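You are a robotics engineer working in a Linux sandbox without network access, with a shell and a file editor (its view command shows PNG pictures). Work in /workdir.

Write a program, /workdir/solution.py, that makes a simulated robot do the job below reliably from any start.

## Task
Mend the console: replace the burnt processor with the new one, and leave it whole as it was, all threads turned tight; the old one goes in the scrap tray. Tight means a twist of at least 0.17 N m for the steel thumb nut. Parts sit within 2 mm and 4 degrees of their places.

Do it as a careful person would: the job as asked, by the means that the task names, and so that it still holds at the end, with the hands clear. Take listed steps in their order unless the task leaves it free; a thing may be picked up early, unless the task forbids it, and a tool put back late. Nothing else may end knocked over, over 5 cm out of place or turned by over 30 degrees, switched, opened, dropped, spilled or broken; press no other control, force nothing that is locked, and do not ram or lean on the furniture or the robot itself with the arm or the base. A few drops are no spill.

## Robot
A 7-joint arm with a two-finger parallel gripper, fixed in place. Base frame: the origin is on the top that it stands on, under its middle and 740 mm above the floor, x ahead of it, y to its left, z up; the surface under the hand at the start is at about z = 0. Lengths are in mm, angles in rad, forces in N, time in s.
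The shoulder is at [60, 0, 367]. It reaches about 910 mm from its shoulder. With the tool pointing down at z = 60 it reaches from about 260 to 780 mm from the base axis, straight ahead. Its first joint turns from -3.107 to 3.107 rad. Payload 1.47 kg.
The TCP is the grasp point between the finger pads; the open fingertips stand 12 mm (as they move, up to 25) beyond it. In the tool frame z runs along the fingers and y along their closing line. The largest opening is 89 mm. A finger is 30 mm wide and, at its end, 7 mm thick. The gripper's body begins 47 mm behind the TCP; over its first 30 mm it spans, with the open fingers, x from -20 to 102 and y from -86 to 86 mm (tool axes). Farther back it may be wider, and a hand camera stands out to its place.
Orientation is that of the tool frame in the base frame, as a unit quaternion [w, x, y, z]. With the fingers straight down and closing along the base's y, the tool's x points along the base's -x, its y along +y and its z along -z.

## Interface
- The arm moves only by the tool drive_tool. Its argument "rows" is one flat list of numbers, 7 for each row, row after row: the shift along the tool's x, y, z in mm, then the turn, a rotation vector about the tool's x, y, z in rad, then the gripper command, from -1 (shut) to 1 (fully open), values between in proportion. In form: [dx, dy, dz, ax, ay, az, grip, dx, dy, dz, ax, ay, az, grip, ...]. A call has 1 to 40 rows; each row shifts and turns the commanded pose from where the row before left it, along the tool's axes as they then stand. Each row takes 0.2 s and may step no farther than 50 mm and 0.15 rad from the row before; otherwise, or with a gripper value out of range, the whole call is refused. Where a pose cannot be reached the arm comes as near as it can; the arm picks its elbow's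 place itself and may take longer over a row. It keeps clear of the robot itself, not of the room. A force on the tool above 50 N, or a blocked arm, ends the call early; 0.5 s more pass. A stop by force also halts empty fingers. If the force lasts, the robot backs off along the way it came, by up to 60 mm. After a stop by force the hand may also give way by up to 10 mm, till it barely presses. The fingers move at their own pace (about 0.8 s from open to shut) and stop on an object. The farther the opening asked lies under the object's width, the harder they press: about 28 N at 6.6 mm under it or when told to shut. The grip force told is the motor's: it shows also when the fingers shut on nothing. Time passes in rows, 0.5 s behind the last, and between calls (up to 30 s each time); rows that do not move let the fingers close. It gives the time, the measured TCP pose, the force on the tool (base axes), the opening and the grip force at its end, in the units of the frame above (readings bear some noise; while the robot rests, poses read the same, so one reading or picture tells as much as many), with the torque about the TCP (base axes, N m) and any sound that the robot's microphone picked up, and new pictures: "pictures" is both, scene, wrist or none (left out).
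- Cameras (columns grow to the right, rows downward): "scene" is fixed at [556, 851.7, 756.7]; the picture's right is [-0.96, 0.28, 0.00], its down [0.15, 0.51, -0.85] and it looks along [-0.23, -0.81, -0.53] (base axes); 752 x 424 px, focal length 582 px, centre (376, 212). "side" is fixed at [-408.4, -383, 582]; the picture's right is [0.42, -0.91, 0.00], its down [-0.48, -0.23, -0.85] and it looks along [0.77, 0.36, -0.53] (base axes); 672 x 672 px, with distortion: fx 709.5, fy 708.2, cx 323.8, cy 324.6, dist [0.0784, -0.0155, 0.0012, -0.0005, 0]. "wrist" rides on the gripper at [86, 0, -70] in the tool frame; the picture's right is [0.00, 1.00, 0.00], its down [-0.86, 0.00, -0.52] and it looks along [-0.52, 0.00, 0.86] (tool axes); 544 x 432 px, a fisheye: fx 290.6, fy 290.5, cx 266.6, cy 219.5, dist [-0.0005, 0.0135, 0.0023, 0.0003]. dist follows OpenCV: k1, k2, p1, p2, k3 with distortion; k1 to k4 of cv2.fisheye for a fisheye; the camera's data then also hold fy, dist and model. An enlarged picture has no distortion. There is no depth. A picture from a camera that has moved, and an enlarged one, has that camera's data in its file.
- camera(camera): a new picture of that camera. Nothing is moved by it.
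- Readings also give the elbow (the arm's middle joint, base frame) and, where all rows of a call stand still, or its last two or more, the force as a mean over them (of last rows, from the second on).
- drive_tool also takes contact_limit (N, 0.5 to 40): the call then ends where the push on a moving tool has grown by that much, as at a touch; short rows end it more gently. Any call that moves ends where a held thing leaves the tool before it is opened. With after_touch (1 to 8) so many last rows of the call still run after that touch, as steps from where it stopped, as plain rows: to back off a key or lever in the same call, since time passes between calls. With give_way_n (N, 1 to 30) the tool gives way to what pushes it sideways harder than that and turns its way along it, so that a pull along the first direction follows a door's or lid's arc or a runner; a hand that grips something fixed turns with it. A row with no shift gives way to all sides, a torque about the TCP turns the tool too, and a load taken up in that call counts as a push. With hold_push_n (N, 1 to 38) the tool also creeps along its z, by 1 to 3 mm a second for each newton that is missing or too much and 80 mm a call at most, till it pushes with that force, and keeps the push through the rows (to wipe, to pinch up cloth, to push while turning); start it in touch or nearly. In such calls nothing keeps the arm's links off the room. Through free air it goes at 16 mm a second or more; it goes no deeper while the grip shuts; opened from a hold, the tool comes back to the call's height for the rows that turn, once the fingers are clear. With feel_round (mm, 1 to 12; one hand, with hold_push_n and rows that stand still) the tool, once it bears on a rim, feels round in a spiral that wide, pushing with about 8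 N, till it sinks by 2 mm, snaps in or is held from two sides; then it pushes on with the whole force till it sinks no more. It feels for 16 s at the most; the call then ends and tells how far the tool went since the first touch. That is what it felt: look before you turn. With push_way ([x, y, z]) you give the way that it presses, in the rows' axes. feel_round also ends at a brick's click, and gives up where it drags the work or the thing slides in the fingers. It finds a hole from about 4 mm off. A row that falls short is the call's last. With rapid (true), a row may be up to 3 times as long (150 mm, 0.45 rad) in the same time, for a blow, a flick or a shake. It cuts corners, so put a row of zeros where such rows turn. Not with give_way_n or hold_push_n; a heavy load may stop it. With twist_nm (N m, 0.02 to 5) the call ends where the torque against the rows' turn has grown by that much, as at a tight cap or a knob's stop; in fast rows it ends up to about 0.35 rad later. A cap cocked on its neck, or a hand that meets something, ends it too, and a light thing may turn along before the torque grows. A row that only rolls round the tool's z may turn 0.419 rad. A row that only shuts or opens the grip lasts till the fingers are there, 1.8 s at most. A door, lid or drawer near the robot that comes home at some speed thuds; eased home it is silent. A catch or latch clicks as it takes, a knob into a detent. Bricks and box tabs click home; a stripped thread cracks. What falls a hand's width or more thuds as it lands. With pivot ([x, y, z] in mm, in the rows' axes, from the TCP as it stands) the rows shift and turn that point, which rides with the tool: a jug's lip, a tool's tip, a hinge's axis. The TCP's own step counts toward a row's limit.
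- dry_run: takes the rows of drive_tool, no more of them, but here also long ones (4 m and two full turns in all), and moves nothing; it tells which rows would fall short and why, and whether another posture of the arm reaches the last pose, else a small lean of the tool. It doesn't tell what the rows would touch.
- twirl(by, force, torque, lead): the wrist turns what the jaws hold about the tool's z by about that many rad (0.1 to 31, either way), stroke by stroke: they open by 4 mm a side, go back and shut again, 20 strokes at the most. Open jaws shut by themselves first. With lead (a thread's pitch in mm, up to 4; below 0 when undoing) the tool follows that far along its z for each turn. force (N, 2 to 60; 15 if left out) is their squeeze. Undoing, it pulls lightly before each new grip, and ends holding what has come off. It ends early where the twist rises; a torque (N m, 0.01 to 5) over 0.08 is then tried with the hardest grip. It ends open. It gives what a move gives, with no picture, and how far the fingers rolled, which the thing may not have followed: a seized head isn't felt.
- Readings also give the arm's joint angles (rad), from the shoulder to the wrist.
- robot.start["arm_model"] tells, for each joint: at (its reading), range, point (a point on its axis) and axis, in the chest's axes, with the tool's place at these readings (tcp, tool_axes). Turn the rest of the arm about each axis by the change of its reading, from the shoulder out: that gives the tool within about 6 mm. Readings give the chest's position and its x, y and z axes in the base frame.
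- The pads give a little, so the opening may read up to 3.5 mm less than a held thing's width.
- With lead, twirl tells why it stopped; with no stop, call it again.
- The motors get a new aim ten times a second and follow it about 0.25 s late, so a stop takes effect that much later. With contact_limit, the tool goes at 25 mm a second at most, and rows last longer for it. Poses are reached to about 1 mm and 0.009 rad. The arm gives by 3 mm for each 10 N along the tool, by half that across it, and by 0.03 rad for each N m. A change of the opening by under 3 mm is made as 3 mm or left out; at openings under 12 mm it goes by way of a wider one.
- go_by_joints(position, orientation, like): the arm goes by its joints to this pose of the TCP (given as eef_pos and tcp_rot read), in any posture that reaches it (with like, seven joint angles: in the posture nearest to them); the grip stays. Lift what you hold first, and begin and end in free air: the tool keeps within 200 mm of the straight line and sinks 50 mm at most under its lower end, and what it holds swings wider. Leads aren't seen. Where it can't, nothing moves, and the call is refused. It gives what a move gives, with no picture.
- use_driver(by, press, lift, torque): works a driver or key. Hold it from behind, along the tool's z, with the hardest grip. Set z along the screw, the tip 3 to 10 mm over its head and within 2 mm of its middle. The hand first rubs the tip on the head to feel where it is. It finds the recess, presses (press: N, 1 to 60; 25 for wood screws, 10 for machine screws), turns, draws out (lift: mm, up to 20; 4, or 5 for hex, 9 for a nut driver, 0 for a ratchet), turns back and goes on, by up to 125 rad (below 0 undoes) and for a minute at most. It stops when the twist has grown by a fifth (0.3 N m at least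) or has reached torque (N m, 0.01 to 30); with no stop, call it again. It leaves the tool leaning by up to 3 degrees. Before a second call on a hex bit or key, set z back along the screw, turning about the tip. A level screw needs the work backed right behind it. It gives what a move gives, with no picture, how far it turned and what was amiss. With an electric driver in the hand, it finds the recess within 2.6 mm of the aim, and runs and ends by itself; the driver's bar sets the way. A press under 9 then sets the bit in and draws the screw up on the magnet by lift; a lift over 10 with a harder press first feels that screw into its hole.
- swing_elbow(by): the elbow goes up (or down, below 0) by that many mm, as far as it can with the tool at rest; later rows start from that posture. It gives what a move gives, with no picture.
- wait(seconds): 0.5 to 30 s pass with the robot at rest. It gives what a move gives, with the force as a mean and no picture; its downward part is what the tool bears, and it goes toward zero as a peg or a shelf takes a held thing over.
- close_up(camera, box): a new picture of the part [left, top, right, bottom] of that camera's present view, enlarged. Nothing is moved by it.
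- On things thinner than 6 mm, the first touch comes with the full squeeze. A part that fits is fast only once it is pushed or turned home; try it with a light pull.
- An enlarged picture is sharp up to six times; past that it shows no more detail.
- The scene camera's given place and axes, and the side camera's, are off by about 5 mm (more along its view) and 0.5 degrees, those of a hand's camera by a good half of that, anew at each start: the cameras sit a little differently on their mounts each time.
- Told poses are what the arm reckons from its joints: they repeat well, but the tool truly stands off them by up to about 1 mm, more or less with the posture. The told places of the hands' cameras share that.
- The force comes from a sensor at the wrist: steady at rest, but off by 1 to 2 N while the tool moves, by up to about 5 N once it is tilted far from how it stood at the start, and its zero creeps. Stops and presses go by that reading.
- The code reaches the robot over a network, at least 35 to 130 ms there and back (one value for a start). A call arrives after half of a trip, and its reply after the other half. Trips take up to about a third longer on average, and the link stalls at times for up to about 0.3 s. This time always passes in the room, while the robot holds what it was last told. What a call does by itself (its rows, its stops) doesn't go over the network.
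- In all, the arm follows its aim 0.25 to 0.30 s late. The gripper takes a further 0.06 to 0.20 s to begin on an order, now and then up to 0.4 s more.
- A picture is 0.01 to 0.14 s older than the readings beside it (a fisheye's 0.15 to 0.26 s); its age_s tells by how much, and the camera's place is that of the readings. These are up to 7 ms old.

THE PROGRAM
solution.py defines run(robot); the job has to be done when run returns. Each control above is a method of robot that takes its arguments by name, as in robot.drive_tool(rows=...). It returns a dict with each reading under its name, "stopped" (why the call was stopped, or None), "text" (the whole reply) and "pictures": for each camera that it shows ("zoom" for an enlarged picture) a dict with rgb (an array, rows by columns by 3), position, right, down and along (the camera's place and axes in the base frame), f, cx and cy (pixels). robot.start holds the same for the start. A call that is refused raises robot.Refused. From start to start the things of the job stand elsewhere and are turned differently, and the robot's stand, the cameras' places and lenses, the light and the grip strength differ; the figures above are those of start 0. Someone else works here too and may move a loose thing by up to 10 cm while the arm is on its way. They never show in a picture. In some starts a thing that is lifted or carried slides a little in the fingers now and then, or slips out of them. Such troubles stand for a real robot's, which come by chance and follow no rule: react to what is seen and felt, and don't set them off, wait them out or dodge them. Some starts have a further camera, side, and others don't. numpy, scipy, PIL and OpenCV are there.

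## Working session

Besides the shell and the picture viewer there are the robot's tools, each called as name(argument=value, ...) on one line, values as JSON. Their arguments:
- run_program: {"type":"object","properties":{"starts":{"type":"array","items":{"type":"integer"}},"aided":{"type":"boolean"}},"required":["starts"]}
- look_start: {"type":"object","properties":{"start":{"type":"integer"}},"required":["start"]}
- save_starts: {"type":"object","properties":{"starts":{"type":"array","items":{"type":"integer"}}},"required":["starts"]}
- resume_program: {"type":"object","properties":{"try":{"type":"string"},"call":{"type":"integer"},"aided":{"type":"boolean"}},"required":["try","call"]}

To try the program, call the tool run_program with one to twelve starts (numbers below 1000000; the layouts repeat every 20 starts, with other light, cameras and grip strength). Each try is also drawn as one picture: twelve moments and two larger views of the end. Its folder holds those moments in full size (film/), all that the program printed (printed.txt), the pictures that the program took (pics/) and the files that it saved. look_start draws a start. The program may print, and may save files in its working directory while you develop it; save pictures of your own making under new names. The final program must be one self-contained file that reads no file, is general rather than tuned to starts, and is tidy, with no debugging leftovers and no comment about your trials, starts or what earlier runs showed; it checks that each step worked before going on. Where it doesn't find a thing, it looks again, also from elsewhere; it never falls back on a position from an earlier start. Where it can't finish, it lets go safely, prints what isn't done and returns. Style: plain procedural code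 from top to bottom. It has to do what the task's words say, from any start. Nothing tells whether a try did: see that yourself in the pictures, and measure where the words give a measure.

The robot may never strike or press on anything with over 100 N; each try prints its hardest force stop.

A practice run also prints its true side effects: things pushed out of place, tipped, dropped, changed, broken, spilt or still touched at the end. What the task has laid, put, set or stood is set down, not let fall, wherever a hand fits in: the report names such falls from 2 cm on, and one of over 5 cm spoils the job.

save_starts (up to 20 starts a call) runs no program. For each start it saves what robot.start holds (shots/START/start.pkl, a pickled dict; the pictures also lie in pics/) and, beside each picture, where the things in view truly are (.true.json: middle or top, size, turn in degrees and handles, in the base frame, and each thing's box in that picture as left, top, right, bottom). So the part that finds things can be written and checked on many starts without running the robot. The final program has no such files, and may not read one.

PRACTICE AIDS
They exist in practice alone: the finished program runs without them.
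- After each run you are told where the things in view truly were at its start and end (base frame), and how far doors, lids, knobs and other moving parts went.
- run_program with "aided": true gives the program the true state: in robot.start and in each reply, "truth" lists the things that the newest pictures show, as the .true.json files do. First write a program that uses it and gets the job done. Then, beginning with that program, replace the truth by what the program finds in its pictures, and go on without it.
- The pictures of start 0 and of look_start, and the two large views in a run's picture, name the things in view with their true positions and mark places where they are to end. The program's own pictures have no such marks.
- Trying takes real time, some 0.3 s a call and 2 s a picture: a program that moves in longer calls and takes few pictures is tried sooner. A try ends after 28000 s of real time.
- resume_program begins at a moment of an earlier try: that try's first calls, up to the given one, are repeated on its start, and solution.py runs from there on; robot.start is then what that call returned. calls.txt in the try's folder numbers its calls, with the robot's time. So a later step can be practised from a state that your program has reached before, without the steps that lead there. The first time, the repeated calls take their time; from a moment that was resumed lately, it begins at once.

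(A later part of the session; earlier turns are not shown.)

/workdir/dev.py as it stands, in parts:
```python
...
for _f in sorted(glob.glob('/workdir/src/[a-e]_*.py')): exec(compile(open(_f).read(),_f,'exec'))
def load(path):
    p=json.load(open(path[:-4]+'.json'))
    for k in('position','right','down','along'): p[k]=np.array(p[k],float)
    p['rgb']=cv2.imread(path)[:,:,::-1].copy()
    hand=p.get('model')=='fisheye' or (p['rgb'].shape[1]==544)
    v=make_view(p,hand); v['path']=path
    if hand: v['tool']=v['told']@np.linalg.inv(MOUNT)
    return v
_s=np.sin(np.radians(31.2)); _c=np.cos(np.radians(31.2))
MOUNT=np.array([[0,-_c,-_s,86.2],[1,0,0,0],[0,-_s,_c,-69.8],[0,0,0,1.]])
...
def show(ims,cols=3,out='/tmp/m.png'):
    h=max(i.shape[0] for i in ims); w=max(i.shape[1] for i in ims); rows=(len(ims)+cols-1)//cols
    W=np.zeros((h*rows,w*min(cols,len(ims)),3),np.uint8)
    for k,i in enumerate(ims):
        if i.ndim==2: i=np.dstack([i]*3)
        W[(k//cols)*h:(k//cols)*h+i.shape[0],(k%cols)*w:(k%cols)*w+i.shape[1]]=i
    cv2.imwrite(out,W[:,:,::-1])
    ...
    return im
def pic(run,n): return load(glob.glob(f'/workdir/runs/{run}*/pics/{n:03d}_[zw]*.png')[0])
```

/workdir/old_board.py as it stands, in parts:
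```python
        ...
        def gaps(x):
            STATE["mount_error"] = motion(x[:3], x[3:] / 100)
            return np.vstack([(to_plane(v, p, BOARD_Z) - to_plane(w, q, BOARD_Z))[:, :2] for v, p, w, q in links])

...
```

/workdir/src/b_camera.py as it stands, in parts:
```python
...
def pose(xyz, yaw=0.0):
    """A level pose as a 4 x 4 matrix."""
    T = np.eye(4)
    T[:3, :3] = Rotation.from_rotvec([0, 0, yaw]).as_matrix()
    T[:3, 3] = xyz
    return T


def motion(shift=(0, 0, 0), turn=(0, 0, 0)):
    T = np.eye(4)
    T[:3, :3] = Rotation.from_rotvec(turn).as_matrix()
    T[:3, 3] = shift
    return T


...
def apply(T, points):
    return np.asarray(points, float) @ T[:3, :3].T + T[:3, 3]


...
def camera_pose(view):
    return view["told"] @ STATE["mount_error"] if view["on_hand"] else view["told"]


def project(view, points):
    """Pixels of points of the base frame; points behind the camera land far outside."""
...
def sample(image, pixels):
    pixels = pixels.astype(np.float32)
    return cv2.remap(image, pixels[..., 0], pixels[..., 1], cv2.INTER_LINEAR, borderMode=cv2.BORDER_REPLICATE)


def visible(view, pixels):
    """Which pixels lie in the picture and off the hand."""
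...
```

```bash
cd /workdir && cat old_board.py && cat solution.py && cat mont.py && ls runs shots/0 shots/0/pics
```

```text
# ---------------------------------------------------------------- the circuit board as a landmark

def board_texture(view, console, step):
    """The board's fine pattern from above, in the console's frame, and where the bare board is seen."""
    rgb, seen = top_view(view, console, (120, 96), step, BOARD_Z)
    rgb = rgb.astype(np.float32)
    grey = np.log(rgb.sum(2) + 30)
    fine = cv2.GaussianBlur(grey, (0, 0), 0.3 / step) - cv2.GaussianBlur(grey, (0, 0), 1.5 / step)
    soft = cv2.GaussianBlur(rgb, (0, 0), 1.0 / step)
    green = (soft[..., 1] > 1.2 * soft[..., 0]) & (soft[..., 1] > 1.05 * soft[..., 2]) & seen
    limit = 2.5 * np.median(np.abs(fine[green])) + 0.01 if green.any() else 0.05
    return np.clip(fine, -limit, limit) * seen, green


def match_board(old, old_console, new, new_console, reach):
    """Pairs of like spots of the board in two pictures, each in its console's frame."""
    step, size = 0.33, 18
    a, bare = board_texture(old, old_console, step)
    b, bare_now = board_texture(new, new_console, step)
    r = int(reach / step)
    pairs = []
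    for row in range(size + r, a.shape[0] - size - r, size):
        for col in range(size + r, a.shape[1] - size - r, size):
            spot = np.s_[row - size:row + size + 1, col - size:col + size + 1]
            if bare[spot].mean() < 0.9 or bare_now[spot].mean() < 0.5:
                continue
            fit = cv2.matchTemplate(b[row - size - r:row + size + r + 1, col - size - r:col + size + r + 1],
                                    a[spot], cv2.TM_CCOEFF_NORMED)
            _, best, _, (x, y) = cv2.minMaxLoc(fit)
            if best < 0.5 or not (0 < x < 2 * r and 0 < y < 2 * r):
                continue
            slope = np.array([fit[y, x + 1] - fit[y, x - 1], fit[y + 1, x] - fit[y - 1, x]]) / 2
            cross = (fit[y + 1, x + 1] + fit[y - 1, x - 1] - fit[y + 1, x - 1] - fit[y - 1, x + 1]) / 4
            bend = -np.array([[fit[y, x + 1] + fit[y, x - 1] - 2 * best, cross],
                              [cross, fit[y + 1, x] + fit[y - 1, x] - 2 * best]])
            if np.linalg.eigvalsh(bend)[0] < 0.025:
                continue
            shift = np.array([x - r, y - r]) + np.linalg.solve(bend, slope)
            at = np.array([col * step - 120, row * step - 96])
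            pairs.append([*at, BOARD_Z, *(at + shift * step), BOARD_Z])
    pairs = np.array(pairs).reshape(-1, 6)
    return pairs[:, :3], pairs[:, 3:]


def robust_fit(gaps, x, spread, tolerance, rounds=8):
    """Gauss-Newton on the rows of gaps(x) with outliers weighed down and x held near 0 by its spread."""
    x = np.array(x, float)
    for i in range(rounds):
        r = gaps(x)
        if len(r) == 0:
            break
        slopes = np.stack([(gaps(x + step) - r).ravel() / 0.01 for step in 0.01 * np.eye(len(x))], 1)
        size = np.linalg.norm(r.reshape(len(r), -1), axis=1)
        scale = max(tolerance, np.median(size)) if i < rounds / 2 else tolerance
        weight = np.repeat(1 / (1 + (size / scale) ** 2) ** 2, r.size // len(r)) / (3 * scale) ** 2
        prior = 1 / np.square(spread)
        x -= np.linalg.solve(slopes.T @ (slopes * weight[:, None]) + np.diag(prior),
                             slopes.T @ (weight * r.ravel()) + prior * x)
    return x, gaps(x)


def calibrate_mount(views, console):
    """Finds how the hand camera sits on its mount from views of the board; gives the share of spots that agree."""
    x = np.zeros(6)
    for reach, tolerance in ((11.0, 0.6), (3.0, 0.3), (1.5, 0.25)):
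        links = []
        for i, first in enumerate(views):
            for second in views[i + 1:]:
                a, b = match_board(first, console, second, console, reach)
                links.append((first, project(first, apply(console, a)), second, project(second, apply(console, b))))

        def gaps(x):
            STATE["mount_error"] = motion(x[:3], x[3:] / 100)
            return np.vstack([(to_plane(v, p, BOARD_Z) - to_plane(w, q, BOARD_Z))[:, :2] for v, p, w, q in links])

        x, left = robust_fit(gaps, x, [3, 3, 3, 0.5, 0.5, 0.5], tolerance)
    left = np.linalg.norm(left, axis=1)
    STATE["dbg"] = (len(left), np.median(left), x, links)
    return np.mean(left < 0.6) if len(left) > 60 else 0.0


import numpy as np, cv2, pickle
from scipy.spatial.transform import Rotation as Rot
S={}
def note(r):
    S['r']=r
    S['p']=np.array(r['eef_pos'],float); q=r['tcp_rot']; S['R']=Rot.from_quat([q[1],q[2],q[3],q[0]]).as_matrix()
    return r
def down(yaw,tilt=0.0):
    # tool x heading = yaw
    c,s=np.cos(yaw),np.sin(yaw)
    R=np.array([[c,s,0],[s,-c,0],[0,0,-1.]])
    return R@Rot.from_rotvec([0,tilt,0]).as_matrix()
def rows_to(p0,R0,p1,R1,grip,step=45,turn=0.14):
    rv=Rot.from_matrix(R0.T@R1).as_rotvec(); d=np.array(p1,float)-p0
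    n=max(1,int(np.ceil(max(np.linalg.norm(d)/step,np.linalg.norm(rv)/turn))))
    rows=[];R=R0.copy()
    for i in range(n):
        rows.append(list(R.T@d/n)+list(rv/n)+[grip]); R=R@Rot.from_rotvec(rv/n).as_matrix()
    return rows
def move(robot,p,R=None,grip=1,step=45,**k):
    R=S['R'] if R is None else R
    rows=rows_to(S['p'],S['R'],p,R,grip,step)
    for i in range(0,len(rows),40):
        r=note(robot.drive_tool(rows=[float(x) for row in rows[i:i+40] for x in row],**k))
        if r['stopped']: print('STOP',r['stopped']); break
    return r
def thing(r,name):
    return [t for t in r['truth'] if t['name']==name]
def fk(q):
    m=S['arm']; T=np.eye(4)
    for a,p,qi,q0 in zip(m['axis'],m['point'],q,m['at']):
        a=np.array(a)/np.linalg.norm(a); R=Rot.from_rotvec(a*(qi-q0)).as_matrix(); M=np.eye(4); M[:3,:3]=R; M[:3,3]=np.array(p)-R@p; T=T@M
    return T[:3,:3]@m['tcp']+T[:3,3]+S['chest'], T[:3,:3]@np.array(m['tool_axes']).T
def wrap(a): return (a+np.pi)%(2*np.pi)-np.pi
def posture(p,R):
    from scipy.optimize import least_squares
    az=np.arctan2(p[1],p[0]-60); j7=wrap(az-np.arctan2(R[1,0],R[0,0]))
    def f(x):
        q=[x[0],x[1],0,x[2],x[3],x[4],x[5]]; P,Q=fk(q)
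        return np.r_[P-p,300*Rot.from_matrix(Q.T@R).as_rotvec()]
    s=least_squares(f,[az,0.2,1.9,0,1.0,j7]); x=s.x
    return [float(v) for v in [x[0],x[1],0,x[2],x[3],x[4],x[5]]],np.linalg.norm(s.fun)
def quat(R):
    q=Rot.from_matrix(R).as_quat(); return [float(q[3]),float(q[0]),float(q[1]),float(q[2])]
def joints(robot,p,R):
    p=np.array(p,float); q,e=posture(p,R)
    r=note(robot.go_by_joints(position=[float(x) for x in p],orientation=quat(R),like=q))
    return r
def brief(tag,r):
    skip=('chest','elbow','joints allow')
    print(tag,'|',' | '.join(l for l in r['text'].split('\n') if not l.startswith(skip)))
def init(robot):
    r=note(robot.start)
    if 'arm_model' in r: S['arm']=r['arm_model']
    else: S['arm']={'at': [-0.80547, -0.17506, 0.24679, 2.15164, 0.04695, 1.16012, 2.56075], 'range': [[-3.05433, 3.05433], [-2.02458, 2.05949], [-3.05433, 3.05433], [-0.05236, 3.15905], [-3.05433, 3.05433], [-1.65806, 3.10669], [-3.05433, 3.05433]], 'point': [[60.0, 0.0, 0.0], [60.0, 0.0, 0.0], [24.7, 36.8, 288.6], [68.6, 9.5, 297.4], [359.0, -176.8, 231.7], [359.0, -176.8, 231.7], [422.5, -218.5, 134.7]], 'axis': [[0.0, 0.0, 1.0], [0.7212, 0.6927, 0.0], [-0.1206, 0.1256, 0.9847], [0.5327, 0.8452, -0.0425], [0.7665, -0.5032, -0.3992], [0.549, 0.8358, 0.0004], [0.0003, 0.0003, -1.0]], 'slides': [False, False, False, False, False, False, False], 'tcp': [422.5, -218.4, -15.1], 'tool_axes': [[-1.0, 0.0003, -0.0003], [0.0003, 1.0, 0.0003], [0.0003, 0.0003, -1.0]]}
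    S['chest']=np.array([0,0,367.])
    return r
def still(robot,grip,n=2,**k):
    return note(robot.drive_tool(rows=[0,0,0,0,0,0,grip]*n,**k))
def G(w): return float(np.clip(2*w/88.7-1,-1,1))

def tip(w): return 12+55*np.cos(np.arcsin((w/2-8.9)/55))-42.04
def settle(robot,p,R,grip,n=2,**k):
    r=move(robot,p,R,grip,**k)
    for i in range(n):
        if np.linalg.norm(S['p']-p)<0.6: break
        r=move(robot,p,R,grip)
    return r
def zoomat(robot,cam,P,half):
    pic=robot.start['pictures'][cam] if cam!='wrist' else None
    d=np.array(P)-pic['position']; z=d@pic['along']; u=pic['cx']+pic['f']*(d@pic['right'])/z; v=pic['cy']+pic['f']*(d@pic['down'])/z
    h=half*pic['f']/z
    return robot.close_up(camera=cam,box=[int(u-h),int(v-h),int(u+h),int(v+h)])
def sync(): S['c']=S['p'].copy(); S['cR']=S['R'].copy()
def go(robot,p,R=None,grip=1,step=45,**k):
    R=S['cR'] if R is None else R; p=np.array(p,float); c0=S['c']
    rows=rows_to(c0,S['cR'],p,R,grip,step)
    r=note(robot.drive_tool(rows=[float(x) for row in rows for x in row],**k))
    if r['stopped']:
        d=(p-c0)/max(np.linalg.norm(p-c0),1e-9); S['c']=c0+d*((S['p']-c0)@d)
    else: S['c']=p; S['cR']=R
    return r
def gj(robot,p,R):
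    r=joints(robot,p,R); S['c']=np.array(p,float); S['cR']=R; return r
def b(tag,r):
    extra=[l for l in r['text'].split('\n') if not l.startswith(('time','eef_pos','tcp_rot','ft_','mean force','grip_w','grasp_f','joint','elbow','chest'))]
    e=Rot.from_matrix(S['R']@S['cR'].T).as_rotvec()
    print(tag,r['time'],r['eef_pos'],'err',np.round(S['p']-S['c'],1),np.round(e*1000).astype(int),'F',r.get('mean force',r['ft_force']),'T',r['ft_torque'],'w',r['grip_width'],' | '.join(x[:150] for x in extra))
def tr(r,*names):
    print('   ',[(t['name'],t['centre'],t['yaw'],t['tilt']) for t in r['truth'] if t['name'] in names])
def zs(robot,P,half):
    pic={'position': np.array([-408.4, -383. ,  582. ]), 'right': np.array([ 0.4238, -0.9058,  0.    ]), 'down': np.array([-0.4836, -0.2262, -0.8456]), 'along': np.array([ 0.7659,  0.3583, -0.5339]), 'f': 709.5, 'cx': 323.8, 'cy': 324.6}
    d=np.array(P)-pic['position']; z=d@pic['along']; u=pic['cx']+pic['f']*(d@pic['right'])/z; v=pic['cy']+pic['f']*(d@pic['down'])/z
    h=half*pic['f']/z
    return robot.close_up(camera='side',box=[int(u-h),int(v-h),int(u+h),int(v+h)])
def j7_of(p,R): return wrap(np.arctan2(p[1],p[0]-60)-np.arctan2(R[1,0],R[0,0]))
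def sweep(robot,p,heading,grip):
    p=np.array(p,float); c=S['c']; R=S['cR']
    a0,a1=np.arctan2(c[1],c[0]-60),np.arctan2(p[1],p[0]-60); r0,r1=np.hypot(c[0]-60,c[1]),np.hypot(p[0]-60,p[1])
    k0,k1=j7_of(c,R),wrap(a1-heading)
    n=int(np.ceil(max(np.hypot(r1-r0,max(r0,r1)*(a1-a0))/44+abs(p[2]-c[2])/44,abs((a1-k1)-(a0-k0))/0.13,1)))
    rows=[]
    for i in range(1,n+1):
        t=i/n; a=a0+t*(a1-a0); r=r0+t*(r1-r0); q=np.array([60+r*np.cos(a),r*np.sin(a),c[2]+0]); q[2]=S['c'][2]+t*(p[2]-S['c'][2]); Q=down(a-(k0+t*(k1-k0)))
        rows+=list(R.T@(q-c))+list(Rot.from_matrix(R.T@Q).as_rotvec())+[grip]; c,R=q,Q
    for i in range(0,len(rows),280): r=note(robot.drive_tool(rows=[float(x) for x in rows[i:i+280]]))
    S['c'],S['cR']=c,R
    return r
def run(robot):
    r=init(robot); sync()
    W=lambda b=[122,60,422,360]: robot.close_up(camera='wrist',box=b)
    fan=thing(r,'cooling fan')[0]; c=np.array(fan['centre'][:2]); h=np.radians(fan['yaw']+180)
    u=np.array([np.cos(h),np.sin(h)]); v=np.array([-u[1],u[0]])
    go(robot,[*S['c'][:2],max(330,S['c'][2])],None,1)
    b('sweep',sweep(robot,[*c,320],h,1)); print(S['r']['joint angles'])
    robot.camera(camera='wrist')
    go(robot,[*c,230]); b('gj',gj(robot,[*c,230],down(h))); W([90,10,450,300])
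    for dh in (-1.4,1.4,0):
        sweep(robot,[*c,160],h+dh,1); b('view',still(robot,1,1)); W([100,20,440,330])
    N=c+200*u+116*v
    if np.hypot(N[0]-60,N[1])>710: return
    R=down(h)
    go(robot,[*N,120],R,G(58))
    for i in range(3):
        r=robot.camera(camera='wrist'); t=thing(r,'new processor')
        if not t or t[0]['tilt']>5: print('gone',t); return
        t=t[0]; N=np.array(t['centre'][:2]); z=t['centre'][2]+19.5; R=down(h+wrap(4*(np.radians(t['yaw'])-h))/4); print('pick',t['centre'],t['yaw'])
        go(robot,[*N,z+40],R,G(58)); 
        r=robot.camera(camera='wrist'); t2=thing(r,'new processor')[0]
        if np.linalg.norm(np.array(t2['centre'])-t['centre'])>3: print('MOVED',t2); continue
        go(robot,[*N,z],R,G(58),step=20); still(robot,-1,1)
        M=N-u*120+v*30
        ok=True
        for P in ([*N,125],[*M,125],[*N,125],[*N,z+8]):
            r=go(robot,P,R,-1,step=20,pictures='wrist'); t=thing(r,'new processor')
            print('  ',r['time'],r['grip_width'],r['stopped'],r['eef_pos'],[(np.round(R.T@(np.array(x['centre'])-S['p']),1),x['yaw'],x['tilt']) for x in t])
            if r['stopped'] or r['grip_width']<30: ok=False; print(r['text']); break
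        if ok: go(robot,[*N,z-8],R,-1,step=3,contact_limit=3)
        still(robot,G(58),1); go(robot,[*S['c'][:2],120],R,G(58))
import sys
from PIL import Image, ImageDraw
def mont(files,out,w=450,cols=3):
    ims=[Image.open(f).convert('RGB') for f in files]
    ims=[im.resize((w,int(im.height*w/im.width)),Image.LANCZOS) for im in ims]
    h=max(i.height for i in ims); rows=(len(ims)+cols-1)//cols
    W=Image.new('RGB',(w*min(cols,len(ims)),h*rows))
    for i,im in enumerate(ims):
        ImageDraw.Draw(im).text((3,3),files[i].split('/')[-1],fill=(255,255,0))
        W.paste(im,((i%cols)*w,(i//cols)*h))
    W.save(out)
if __name__=='__main__':
    import glob
    run=sys.argv[1]; w=int(sys.argv[2]); cols=int(sys.argv[3])
    d=glob.glob(f'/workdir/runs/{run}*')[0]
    files=[sorted(glob.glob(f'{d}/pics/{int(n):03d}_*.png'))[-1] if n.isdigit() else glob.glob(f'{d}/{n}')[0] for n in sys.argv[4:]]
    mont(files,'/tmp/m.png',w,cols)
runs:
002_start0
003_start0
004_start0
005_start0
006_start0
007_start0
007_start1
007_start13
007_start16
007_start18
007_start2
007_start3
007_start4
007_start5
007_start6
007_start7
007_start8

shots/0:
pics
start.pkl

shots/0/pics:
000_scene.json
000_scene.png
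000_scene.true.json
000_side.json
000_side.png
000_side.true.json
000_wrist.json
000_wrist.png
000_wrist.true.json
```

```bash
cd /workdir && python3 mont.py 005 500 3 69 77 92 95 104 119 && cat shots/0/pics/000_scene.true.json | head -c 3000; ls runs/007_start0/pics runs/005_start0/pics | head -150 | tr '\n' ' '
```

```text
{"time_s": 0.0, "things": [{"name": "new processor", "centre": [380.0, 86.0, 15.0], "size": [44.0, 44.0, 9.0], "yaw": -135.0, "tilt": 0, "foot_top_z": [10.0, 19.0], "box": [330, 319, 363, 343]}, {"name": "heat sink", "centre": [321.0, -137.0, 47.0], "size": [128.0, 52.0, 37.0], "yaw": -135.0, "tilt": 0, "foot_top_z": [29.0, 66.0], "box": [329, 227, 366, 268]}, {"name": "cooling fan", "centre": [321.0, -137.0, 62.0], "size": [132.0, 50.0, 15.0], "yaw": -135.0, "tilt": 0, "foot_top_z": [55.0, 70.0], "box": [328, 222, 367, 254]}, {"name": "steel thumb nut", "centre": [361.0, -98.0, 76.0], "size": [25.0, 25.0, 13.0], "yaw": -135.0, "tilt": 0, "foot_top_z": [70.0, 83.0], "box": [328, 240, 340, 251]}, {"name": "steel thumb nut", "centre": [281.0, -177.0, 76.0], "size": [25.0, 25.0, 13.0], "yaw": -135.0, "tilt": 0, "foot_top_z": [70.0, 83.0], "box": [356, 215, 367, 224]}, {"name": "scrap tray", "top": [137.0, -309.0, 4.0], "size": [84.0, 84.0], "yaw": 47.0}, {"name": "leaflet", "centre": [489.0, -317.0, 133.0], "size": [420.0, 193.0, 265.0], "yaw": -133.0, "tilt": 0, "foot_top_z": [0.0, 265.0], "box": [155, 97, 341, 292]}, {"name": "open console", "centre": [331.0, -147.0, 42.0], "size": [230.0, 156.0, 83.0], "yaw": -135.0, "tilt": 0, "foot_top_z": [0.0, 83.0], "box": [284, 217, 398, 299]}]}runs/005_start0/pics: 067_scene.json 067_scene.png 067_wrist.json 067_wrist.png 069_zoom.json 069_zoom.png 075_zoom.json 075_zoom.png 077_zoom.json 077_zoom.png 082_zoom.json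 082_zoom.png 083_zoom.json 083_zoom.png 087_zoom.json 087_zoom.png 091_wrist.json 091_wrist.png 092_zoom.json 092_zoom.png 093_zoom.json 093_zoom.png 095_zoom.json 095_zoom.png 096_zoom.json 096_zoom.png 102_zoom.json 102_zoom.png 104_zoom.json 104_zoom.png 109_zoom.json 109_zoom.png 110_zoom.json 110_zoom.png 114_zoom.json 114_zoom.png 118_wrist.json 118_wrist.png 119_zoom.json 119_zoom.png 120_zoom.json 120_zoom.png 122_zoom.json 122_zoom.png 123_zoom.json 123_zoom.png 124_wrist.json 124_wrist.png 125_zoom.json 125_zoom.png 126_zoom.json 126_zoom.png  runs/007_start0/pics: 000_scene.json 000_scene.png 000_side.json 000_side.png 000_wrist.json 000_wrist.png 004_wrist.json 004_wrist.png 007_zoom.json 007_zoom.png 011_zoom.json 011_zoom.png 015_zoom.json 015_zoom.png 018_zoom.json 018_zoom.png 021_wrist.json 021_wrist.png 023_wrist.json 023_wrist.png 026_wrist.json 026_wrist.png 028_wrist.json 028_wrist.png 029_wrist.json 029_wrist.png 030_wrist.json 030_wrist.png 035_wrist.json 035_wrist.png 037_wrist.json 037_wrist.png 041_wrist.json 041_wrist.png 042_wrist.json 042_wrist.png 044_wrist.json 044_wrist.png 045_wrist.json 045_wrist.png 050_wrist.json 050_wrist.png 052_wrist.json 052_wrist.png 056_wrist.json 056_wrist.png 057_wrist.json 057_wrist.png 058_wrist.json 058_wrist.png 060_wrist.json 060_wrist.png 
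```

View /tmp/m.png

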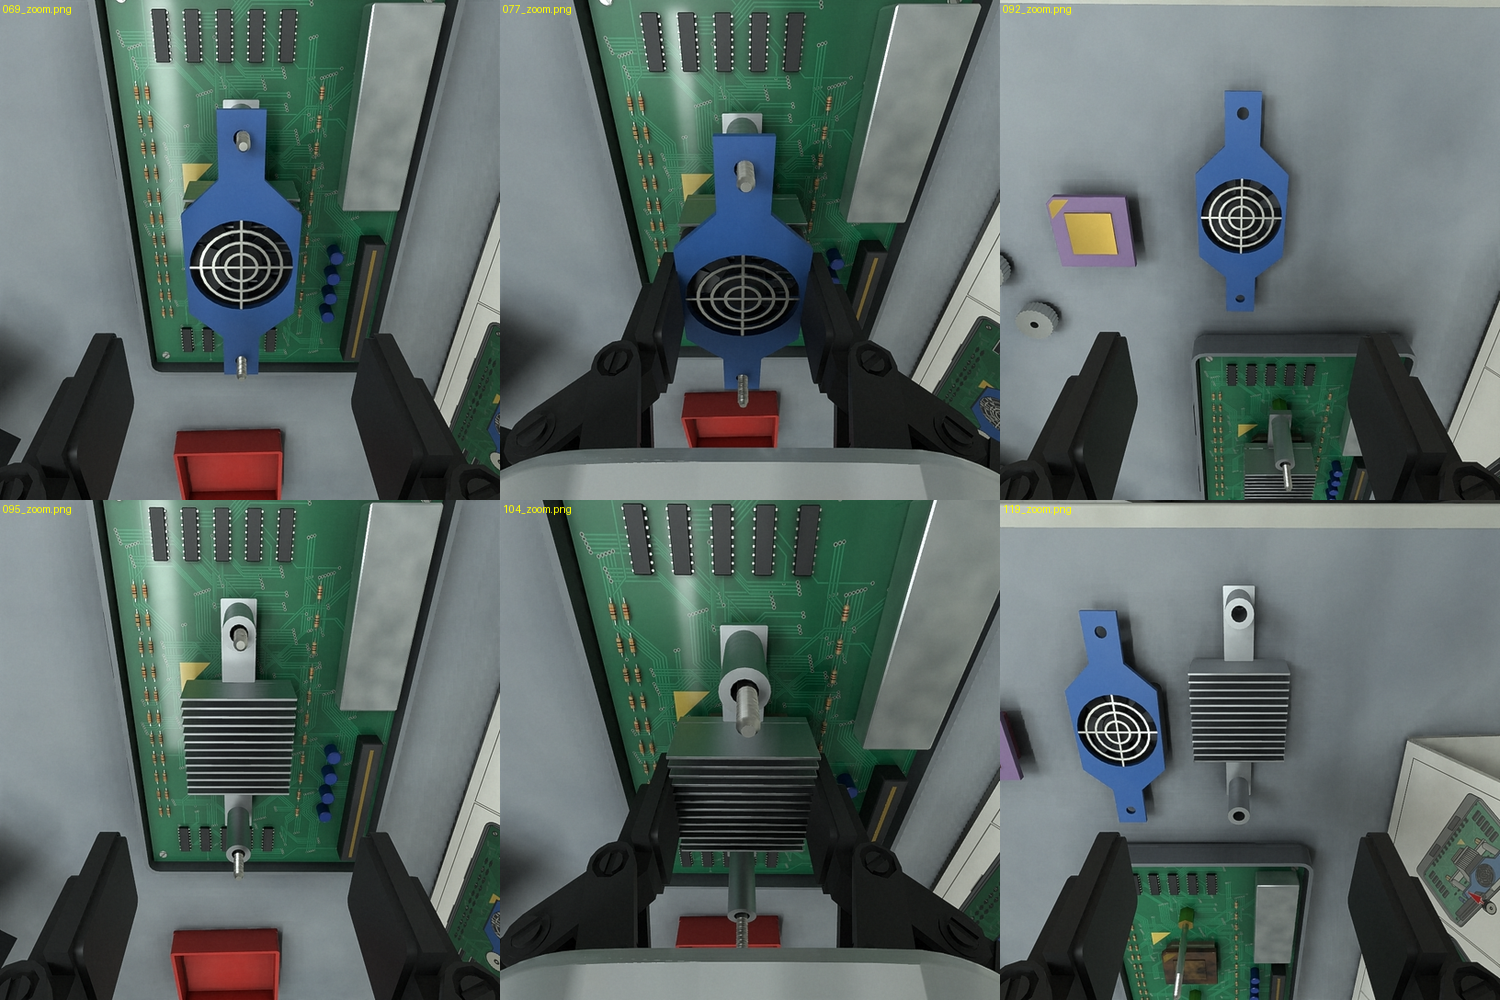

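View /workdir/start0/pics/000_scene.png

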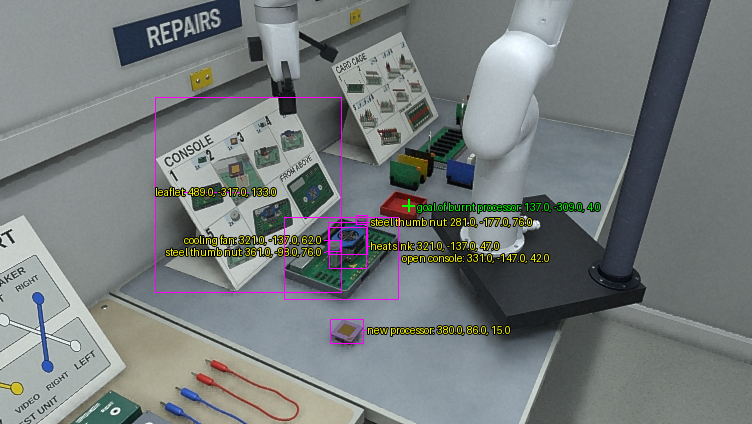

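```bash
cd /workdir && cat > t1.py <<'E'
exec(open('dev.py').read())
ims=[]
for s in (0,1,2,3,4,5,6,7,13,16,18):
    f=sorted(glob.glob(f'runs/007_start{s}/pics/*_zoom.png'))[3]
    ims.append(cv2.resize(load(f)['rgb'],(400,400),interpolation=cv2.INTER_AREA))
show(ims,4)
for run in ('004','005','006'):
    print(run,[(f.split('/')[-1][:3],round(json.load(open(f))['f']),cv2.imread(f[:-5]+'.png').shape[1]) for f in sorted(glob.glob(f'runs/{run}*/pics/*_zoom.json'))])
print(json.load(open('runs/005_start0/pics/069_zoom.json')))
E
python3 t1.py
```

```text
004 [('033', 906, 544), ('034', 7106, 672), ('042', 714, 544), ('056', 906, 544), ('057', 6439, 672), ('064', 714, 544)]
005 [('069', 426, 544), ('075', 3874, 672), ('077', 312, 544), ('082', 3823, 672), ('083', 312, 544), ('087', 312, 544), ('092', 426, 544), ('093', 4623, 672), ('095', 426, 544), ('096', 3905, 672), ('102', 3874, 672), ('104', 312, 544), ('109', 3823, 672), ('110', 312, 544), ('114', 312, 544), ('119', 426, 544), ('120', 4716, 672), ('122', 426, 544), ('123', 3905, 672), ('125', 886, 544), ('126', 7831, 672)]
006 [('139', 7948, 672), ('140', 705, 544), ('147', 705, 544), ('152', 4215, 672), ('154', 426, 544), ('156', 426, 544), ('157', 8989, 672), ('159', 907, 544), ('162', 426, 544), ('166', 705, 544), ('167', 9921, 672), ('171', 705, 544), ('175', 7948, 672), ('178', 426, 544), ('185', 312, 544), ('196', 312, 544), ('206', 906, 544), ('225', 906, 544)]
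{'position': [381.1, -75.5, 219.6], 'right': [0.7065, -0.7077, -0.0001], 'down': [-0.6068, -0.6058, 0.5146], 'along': [-0.3643, -0.3635, -0.8574], 'f': 425.9, 'cx': 259.9, 'cy': 292.7, 'age_s': 0.229}
```

View /tmp/m.png

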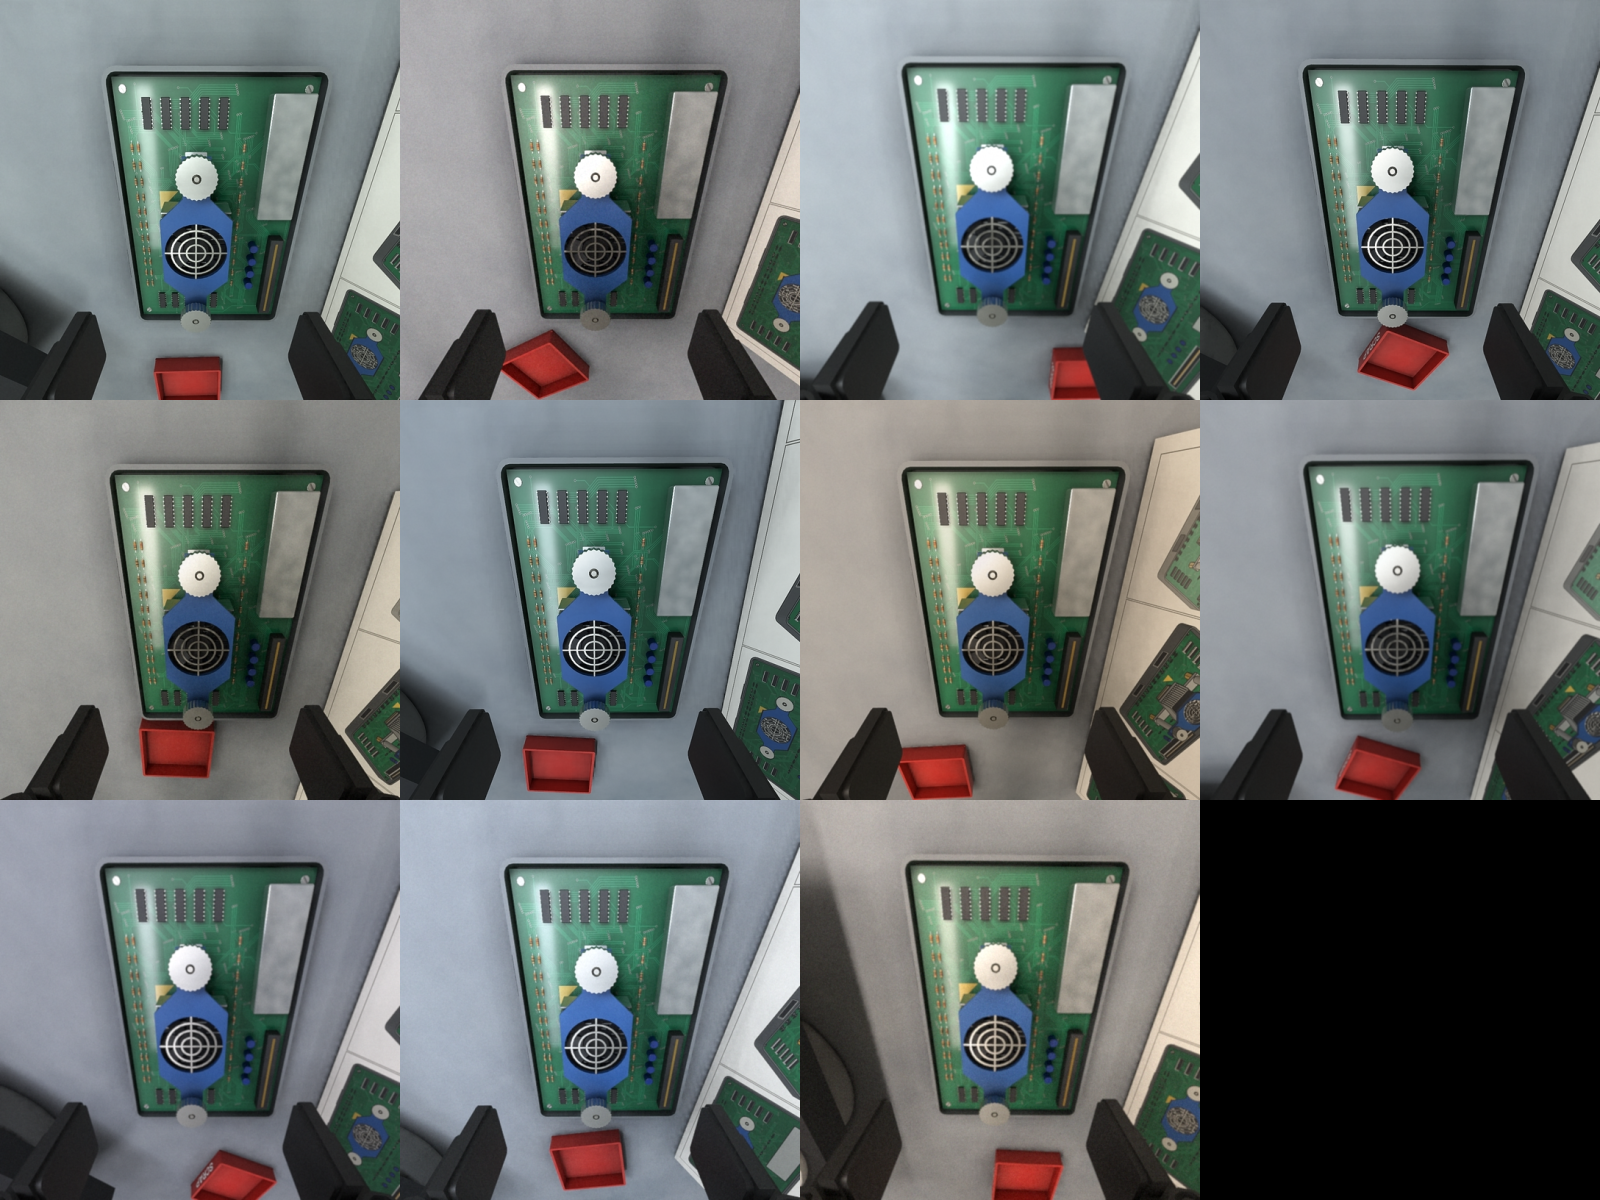

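```bash
cd /workdir && cat > t1.py <<'E'
exec(open('dev.py').read())
ims=[cv2.resize(pic(*a)['rgb'],(800,800),interpolation=cv2.INTER_CUBIC) for a in (('005',122),('005',125))]
show(ims,2)
E
python3 t1.py
```

```text
(no output)
```

View /tmp/m.png

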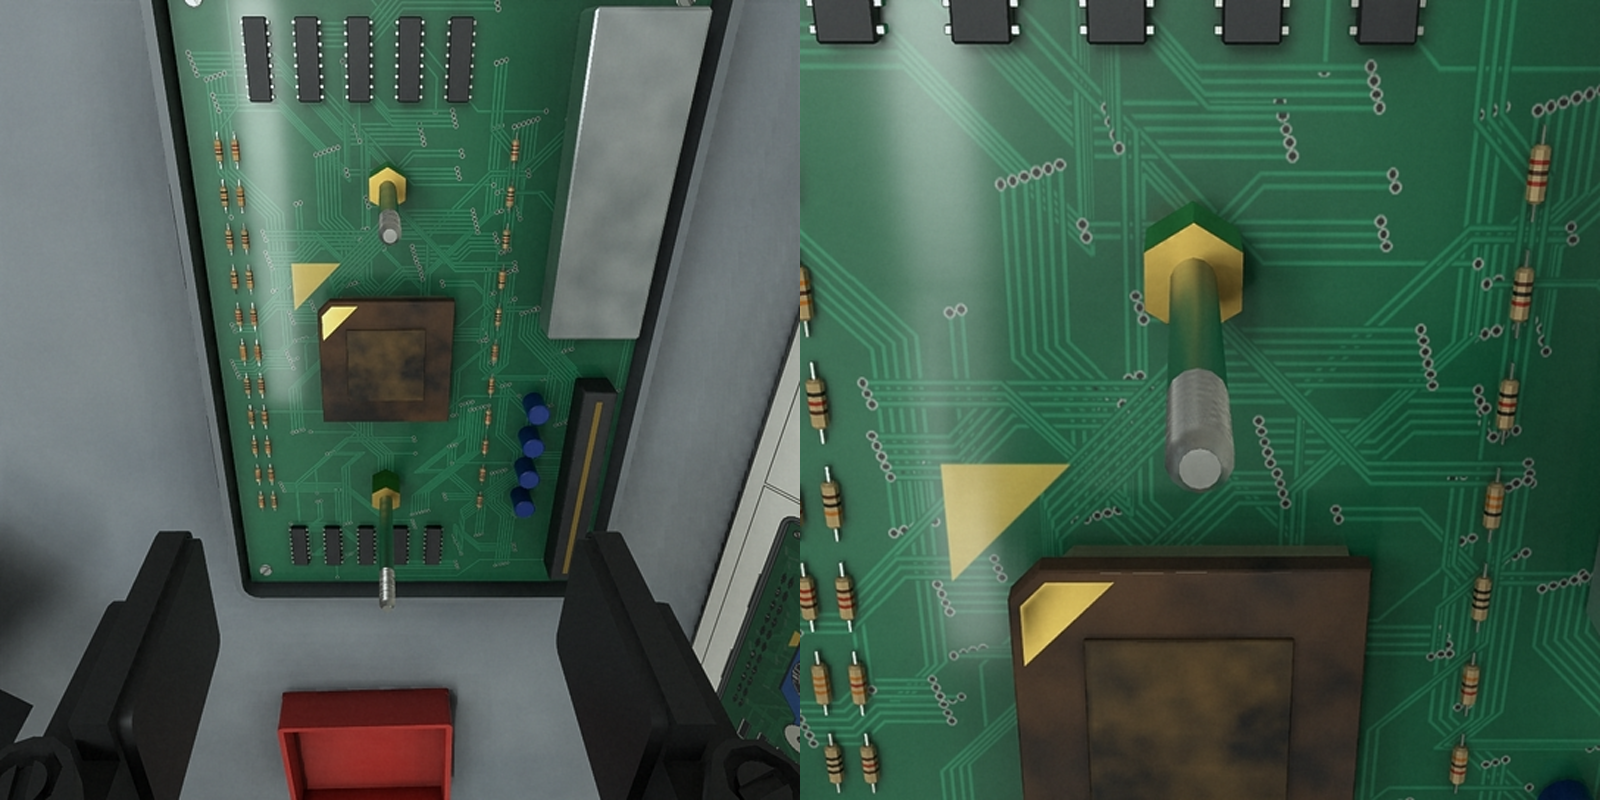

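```bash
cd /workdir && cat > src/c_edges.py <<'E'
# ---------------------------------------------------------------- matching shapes to pictures

def line(start, end, z, contrast=0, wall=0, gap=2.5):
    """Points along a level edge, the inside to its left: x, y, z, outward normal, contrast and wall rule.

    contrast is 1 where the inside is the brighter side, -1 where it is the darker one, else 0.
    wall is 1 for an edge that counts only while its wall faces the camera, -1 only while it doesn't, else 0.
    """
    start, way = np.array(start, float), np.subtract(end, start)
    length = np.hypot(*way)
    count = max(1, int(length / gap))
    xy = start + np.outer((np.arange(count) + 1) / (count + 1), way)
    return np.hstack([xy, np.tile([z, way[1] / length, -way[0] / length, contrast, wall], (count, 1))])


def outline(corners, z, contrast=0, wall=0, gap=2.5):
    return np.vstack([line(a, b, z, contrast, wall, gap) for a, b in zip(corners, [*corners[1:], corners[0]])])


def silhouette(corners, bottom, top, contrast=0, gap=2.5):
    return np.vstack([outline(corners, top, contrast, -1, gap), outline(corners, bottom, contrast, 1, gap)])


def rectangle(x, y, half_x, half_y):
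    return [(x + half_x, y - half_y), (x + half_x, y + half_y), (x - half_x, y + half_y), (x - half_x, y - half_y)]


def ring(x, y, radius, z, contrast=0, wall=0, count=16):
    angle = (np.arange(count) + 0.5) * 2 * np.pi / count
    c, s, one = np.cos(angle), np.sin(angle), np.ones(count)
    return np.column_stack([x + radius * c, y + radius * s, z * one, c, s, contrast * one, wall * one])


def behind(view, points, bodies):
    """Which points the camera sees only through a box of the bodies, each a pair of boxes and their pose."""
    covered = np.zeros(len(points), bool)
    for boxes, T in bodies:
        back = np.linalg.inv(T)
        start = apply(back, points)[:, None]
        ray = apply(back, camera_pose(view)[:3, 3]) - start + 1e-9
        ray /= np.linalg.norm(ray, axis=2, keepdims=True)
        a, b = (boxes[:, 0::2] - start) / ray, (boxes[:, 1::2] - start) / ray
        covered |= (np.maximum(a, b).min(2) > np.maximum(np.minimum(a, b).max(2), 0) + 0.6).any(1)
    return covered


def edges_in_sight(view, shape, T, covers=()):
    """The indices of the shape's edge points that the view shows when the shape stands at T."""
    edges = shape["edges"]
    eye = apply(np.linalg.inv(T), camera_pose(view)[:3, 3])
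    facing = np.sum((eye[:2] - edges[:, :2]) * edges[:, 3:5], 1)
    points = apply(T, edges[:, :3])
    seen = (edges[:, 6] * facing >= 0) & visible(view, project(view, points))
    return np.flatnonzero(seen & ~behind(view, points, [(shape["boxes"], T), *view["hand"], *covers]))


def gradients(rgb, blur):
    soft = cv2.GaussianBlur(rgb.astype(np.float32), (0, 0), blur)
    return cv2.Sobel(soft, -1, 1, 0) / 8, cv2.Sobel(soft, -1, 0, 1) / 8


def match_edges(view, shape, T, reach, covers=()):
    """Looks across each edge point in sight, up to reach mm, for the picture's edge."""
    if "slopes" not in view:
        view["slopes"] = gradients(view["rgb"], 0.8)
    index = edges_in_sight(view, shape, T, covers)
    edges = shape["edges"][index]
    normal = np.column_stack([edges[:, 3:5], np.zeros(len(edges))])
    at = project(view, apply(T, edges[:, :3]))
    along = project(view, apply(T, edges[:, :3] + 0.1 * np.cross([0, 0, 1], normal))) - at
    along /= np.linalg.norm(along, axis=1, keepdims=True) + 1e-12
    across = along[:, ::-1] * [1, -1]
    outward = np.sum((project(view, apply(T, edges[:, :3] + 0.1 * normal)) - at) * across, 1) / 0.1
    across *= np.sign(outward)[:, None]
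    match = dict(view=view, index=index, across=across, pixel=at, found=np.zeros(len(index), bool),
                 per_mm=np.abs(outward) + 1e-6)
    if len(index) == 0:
        return match
    span = np.maximum(reach * match["per_mm"], 1.5)[:, None]
    steps = np.arange(-np.ceil(span.max()) - 1, np.ceil(span.max()) + 1.1, 0.5)
    pixels = at[:, None] + steps[None, :, None] * across[:, None]
    gx, gy = (sum(sample(g, pixels + k * along[:, None]) for k in (-1, 0, 1)) / 3 for g in view["slopes"])
    rise = gx * across[:, None, :1] + gy * across[:, None, 1:]
    slant = gx * along[:, None, :1] + gy * along[:, None, 1:]
    strength = np.linalg.norm(rise, axis=2)
    left, middle, right = strength[:, :-2], strength[:, 1:-1], strength[:, 2:]
    fits = (strength > 1.7 * np.linalg.norm(slant, axis=2)) & (rise.sum(2) * edges[:, 5:6] <= 0)
    peak = (middle >= left) & (middle > right) & (middle > WEAKEST_EDGE) & fits[:, 1:-1] & (np.abs(steps[1:-1]) <= span)
    merit = peak * middle / (middle + 12) * np.exp(-(steps[1:-1] / span) ** 2)
    row, best = np.arange(len(index)), merit.argmax(1)
    a, b, c = left[row, best], middle[row, best], right[row, best]
    offset = steps[best + 1] + 0.25 * (c - a) / np.maximum(2 * b - a - c, 1e-6)
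    match["found"] = merit[row, best] > 0
    match["pixel"] = at + (offset * match["found"])[:, None] * across
    return match


def edge_gaps(match, shape, T):
    """How many pixels each found edge lies off the shape at T."""
    found = match["found"]
    at = project(match["view"], apply(T, shape["edges"][match["index"][found], :3]))
    return np.sum((at - match["pixel"][found]) * match["across"][found], 1)


def robust_fit(gaps, x, spread, tolerance):
    """Gauss-Newton on gaps(x), with outliers weighed down and x held near 0 by its spread."""
    x, spread = np.array(x, float), np.array(spread, float)
    for _ in range(4):
        r = gaps(x)
        if len(r) == 0:
            break
        slopes = np.stack([(gaps(x + step) - r) / 1e-3 for step in 1e-3 * np.diag(spread)], 1)
        scale = max(tolerance, np.median(np.abs(r)))
        weight = 1 / (1 + (r / (2 * scale)) ** 2) ** 2 / (3 * scale) ** 2
        x -= spread * np.linalg.solve(slopes.T @ (slopes * weight[:, None]) + np.eye(len(x)),
                                      slopes.T @ (weight * r) + x / spread)
    return x


def agreement(view, shape, T, covers=()):
    """The share of the shape's edges in sight that the picture confirms; 0 if too few are in sight."""
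    match = match_edges(view, shape, T, 0.7, covers)
    close = np.abs(edge_gaps(match, shape, T)) < np.maximum(0.5 * match["per_mm"][match["found"]], 0.9)
    return close.sum() / max(len(match["index"]), 0.25 * len(shape["edges"]))


def fit_pose(view, shape, guess, spread, covers=(), reaches=(4, 2.5, 1.5, 0.8)):
    """The shape's pose near the guess, free by the spread along and about its own axes, and its agreement."""
    x = np.zeros(6)
    for reach in reaches:
        match = match_edges(view, shape, guess @ motion(x[:3], x[3:]), reach, covers)
        x = robust_fit(lambda x: edge_gaps(match, shape, guess @ motion(x[:3], x[3:])), x, spread, 0.3)
    T = guess @ motion(x[:3], x[3:])
    return T, agreement(view, shape, T, covers)
E
cat > src/a_head.py <<'E'
import cv2
import numpy as np
from scipy.optimize import least_squares
from scipy.spatial.transform import Rotation
PIXEL_SHIFT = 0.0
WEAKEST_EDGE = 2.5
STATE = {"mount_error": np.eye(4)}
E
python3 - <<'E'
import re
s=open('/workdir/dev.py').read()
s=s.replace("    if hand: v['tool']=v['told']@np.linalg.inv(MOUNT)\n","    v['hand']=[]\n    if hand:\n        v['tool']=v['told']@np.linalg.inv(MOUNT); v['hand']=[(hand_boxes(w),v['tool'])]\n").replace("def load(path):","def load(path,w=88.7):").replace("def pic(run,n): return load(glob.glob(f'/workdir/runs/{run}*/pics/{n:03d}_[zw]*.png')[0])","def pic(run,n,w=88.7): return load(glob.glob(f'/workdir/runs/{run}*/pics/{n:03d}_[zw]*.png')[0],w)")
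s+='''
def draw(v,items,k=1.5,reach=0.8,crop=None):
    im=cv2.resize(v['rgb'],None,fx=k,fy=k,interpolation=cv2.INTER_CUBIC)
    for it in items:
        sh,T=it[:2]; cov=it[2] if len(it)>2 else ()
        m=match_edges(v,sh,T,reach,cov); at=project(v,apply(T,sh['edges'][m['index'],:3]))
        g=np.full(len(at),9.); g[m['found']]=np.abs(edge_gaps(m,sh,T))
        for p,e,s in zip(at,g,m['per_mm']):
            cv2.circle(im,tuple(int(x) for x in ((p+.5)*k-.5)*16),16,(0,255,255) if e<max(.9,.5*s) else (255,0,255),-1,cv2.LINE_AA,4)
    return im if crop is None else im[int(crop[1]*k):int(crop[3]*k),int(crop[0]*k):int(crop[2]*k)]
def handmask(v,k=1):
    h,w=v['rgb'].shape[:2]; u,vv=np.meshgrid(np.arange(0,w,2),np.arange(0,h,2))
    T=camera_pose(v); P=apply(T,np.stack([(u-v['cx'])/v['f'],(vv-v['cy'])/v['f'],np.ones(u.shape)],-1).reshape(-1,3)*400)
    m=cv2.resize(behind(v,P,v['hand']).reshape(u.shape).astype(np.uint8),(w,h)); im=cv2.convertScaleAbs(v['rgb'],alpha=1.6,beta=20)
    im[cv2.morphologyEx(m,cv2.MORPH_GRADIENT,np.ones((2,2)))>0]=(255,0,0); return im
'''
open('/workdir/dev.py','w').write(s)
E
cat > src/d_shapes.py <<'E'
def tip_length(opening):
    """How far the fingertips stand beyond the TCP; they swing on links of 55 mm."""
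    return np.sqrt(55 ** 2 - (opening / 2 - 8.9) ** 2) - 30.0


def hand_boxes(opening):
    """Boxes round the fingers and the gripper's body, in the tool frame."""
    y, z = opening / 2, tip_length(opening)
    right = np.array([[-17, 17, y - 1, y + 10, z - 22, z + 1.5], [-17, 17, y - 1, y + 15, z - 40, z - 20],
                      [-19, 19, y - 1, y + 28, z - 60, z - 34], [-20, 20, y - 12, 90, -60, z - 50]])
    left = right[:, [0, 1, 3, 2, 4, 5]] * [1, 1, -1, -1, 1, 1]
    return np.vstack([right, left, [[-40, 40, -70, 70, -120, -47]]])
E
cat > t1.py <<'E'
exec(open('dev.py').read())
ims=[handmask(pic(*a)) for a in (('005',122,88.7),('005',69,68),('005',77,49),('005',114,51),('004',33,24.5),('006',166,43))]
show(ims,3)
E
python3 t1.py; grep -n "" runs/005_start0/calls.txt | sed -n '66,80p' | cut -c1-150
```

```text
66:66 435.6 s drive_tool
67:67 436.4 s drive_tool
68:68 438.4 s drive_tool
69:69 440.5 s drive_tool
70:70 440.6 s close_up
71:71 440.7 s close_up
72:72 441.5 s drive_tool
73:73 443.1 s drive_tool
74:74 444.6 s drive_tool
75:75 444.6 s close_up
76:76 447.0 s drive_tool
77:77 448.2 s drive_tool
78:78 449.8 s drive_tool
79:79 449.9 s close_up
80:80 450.0 s close_up
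```

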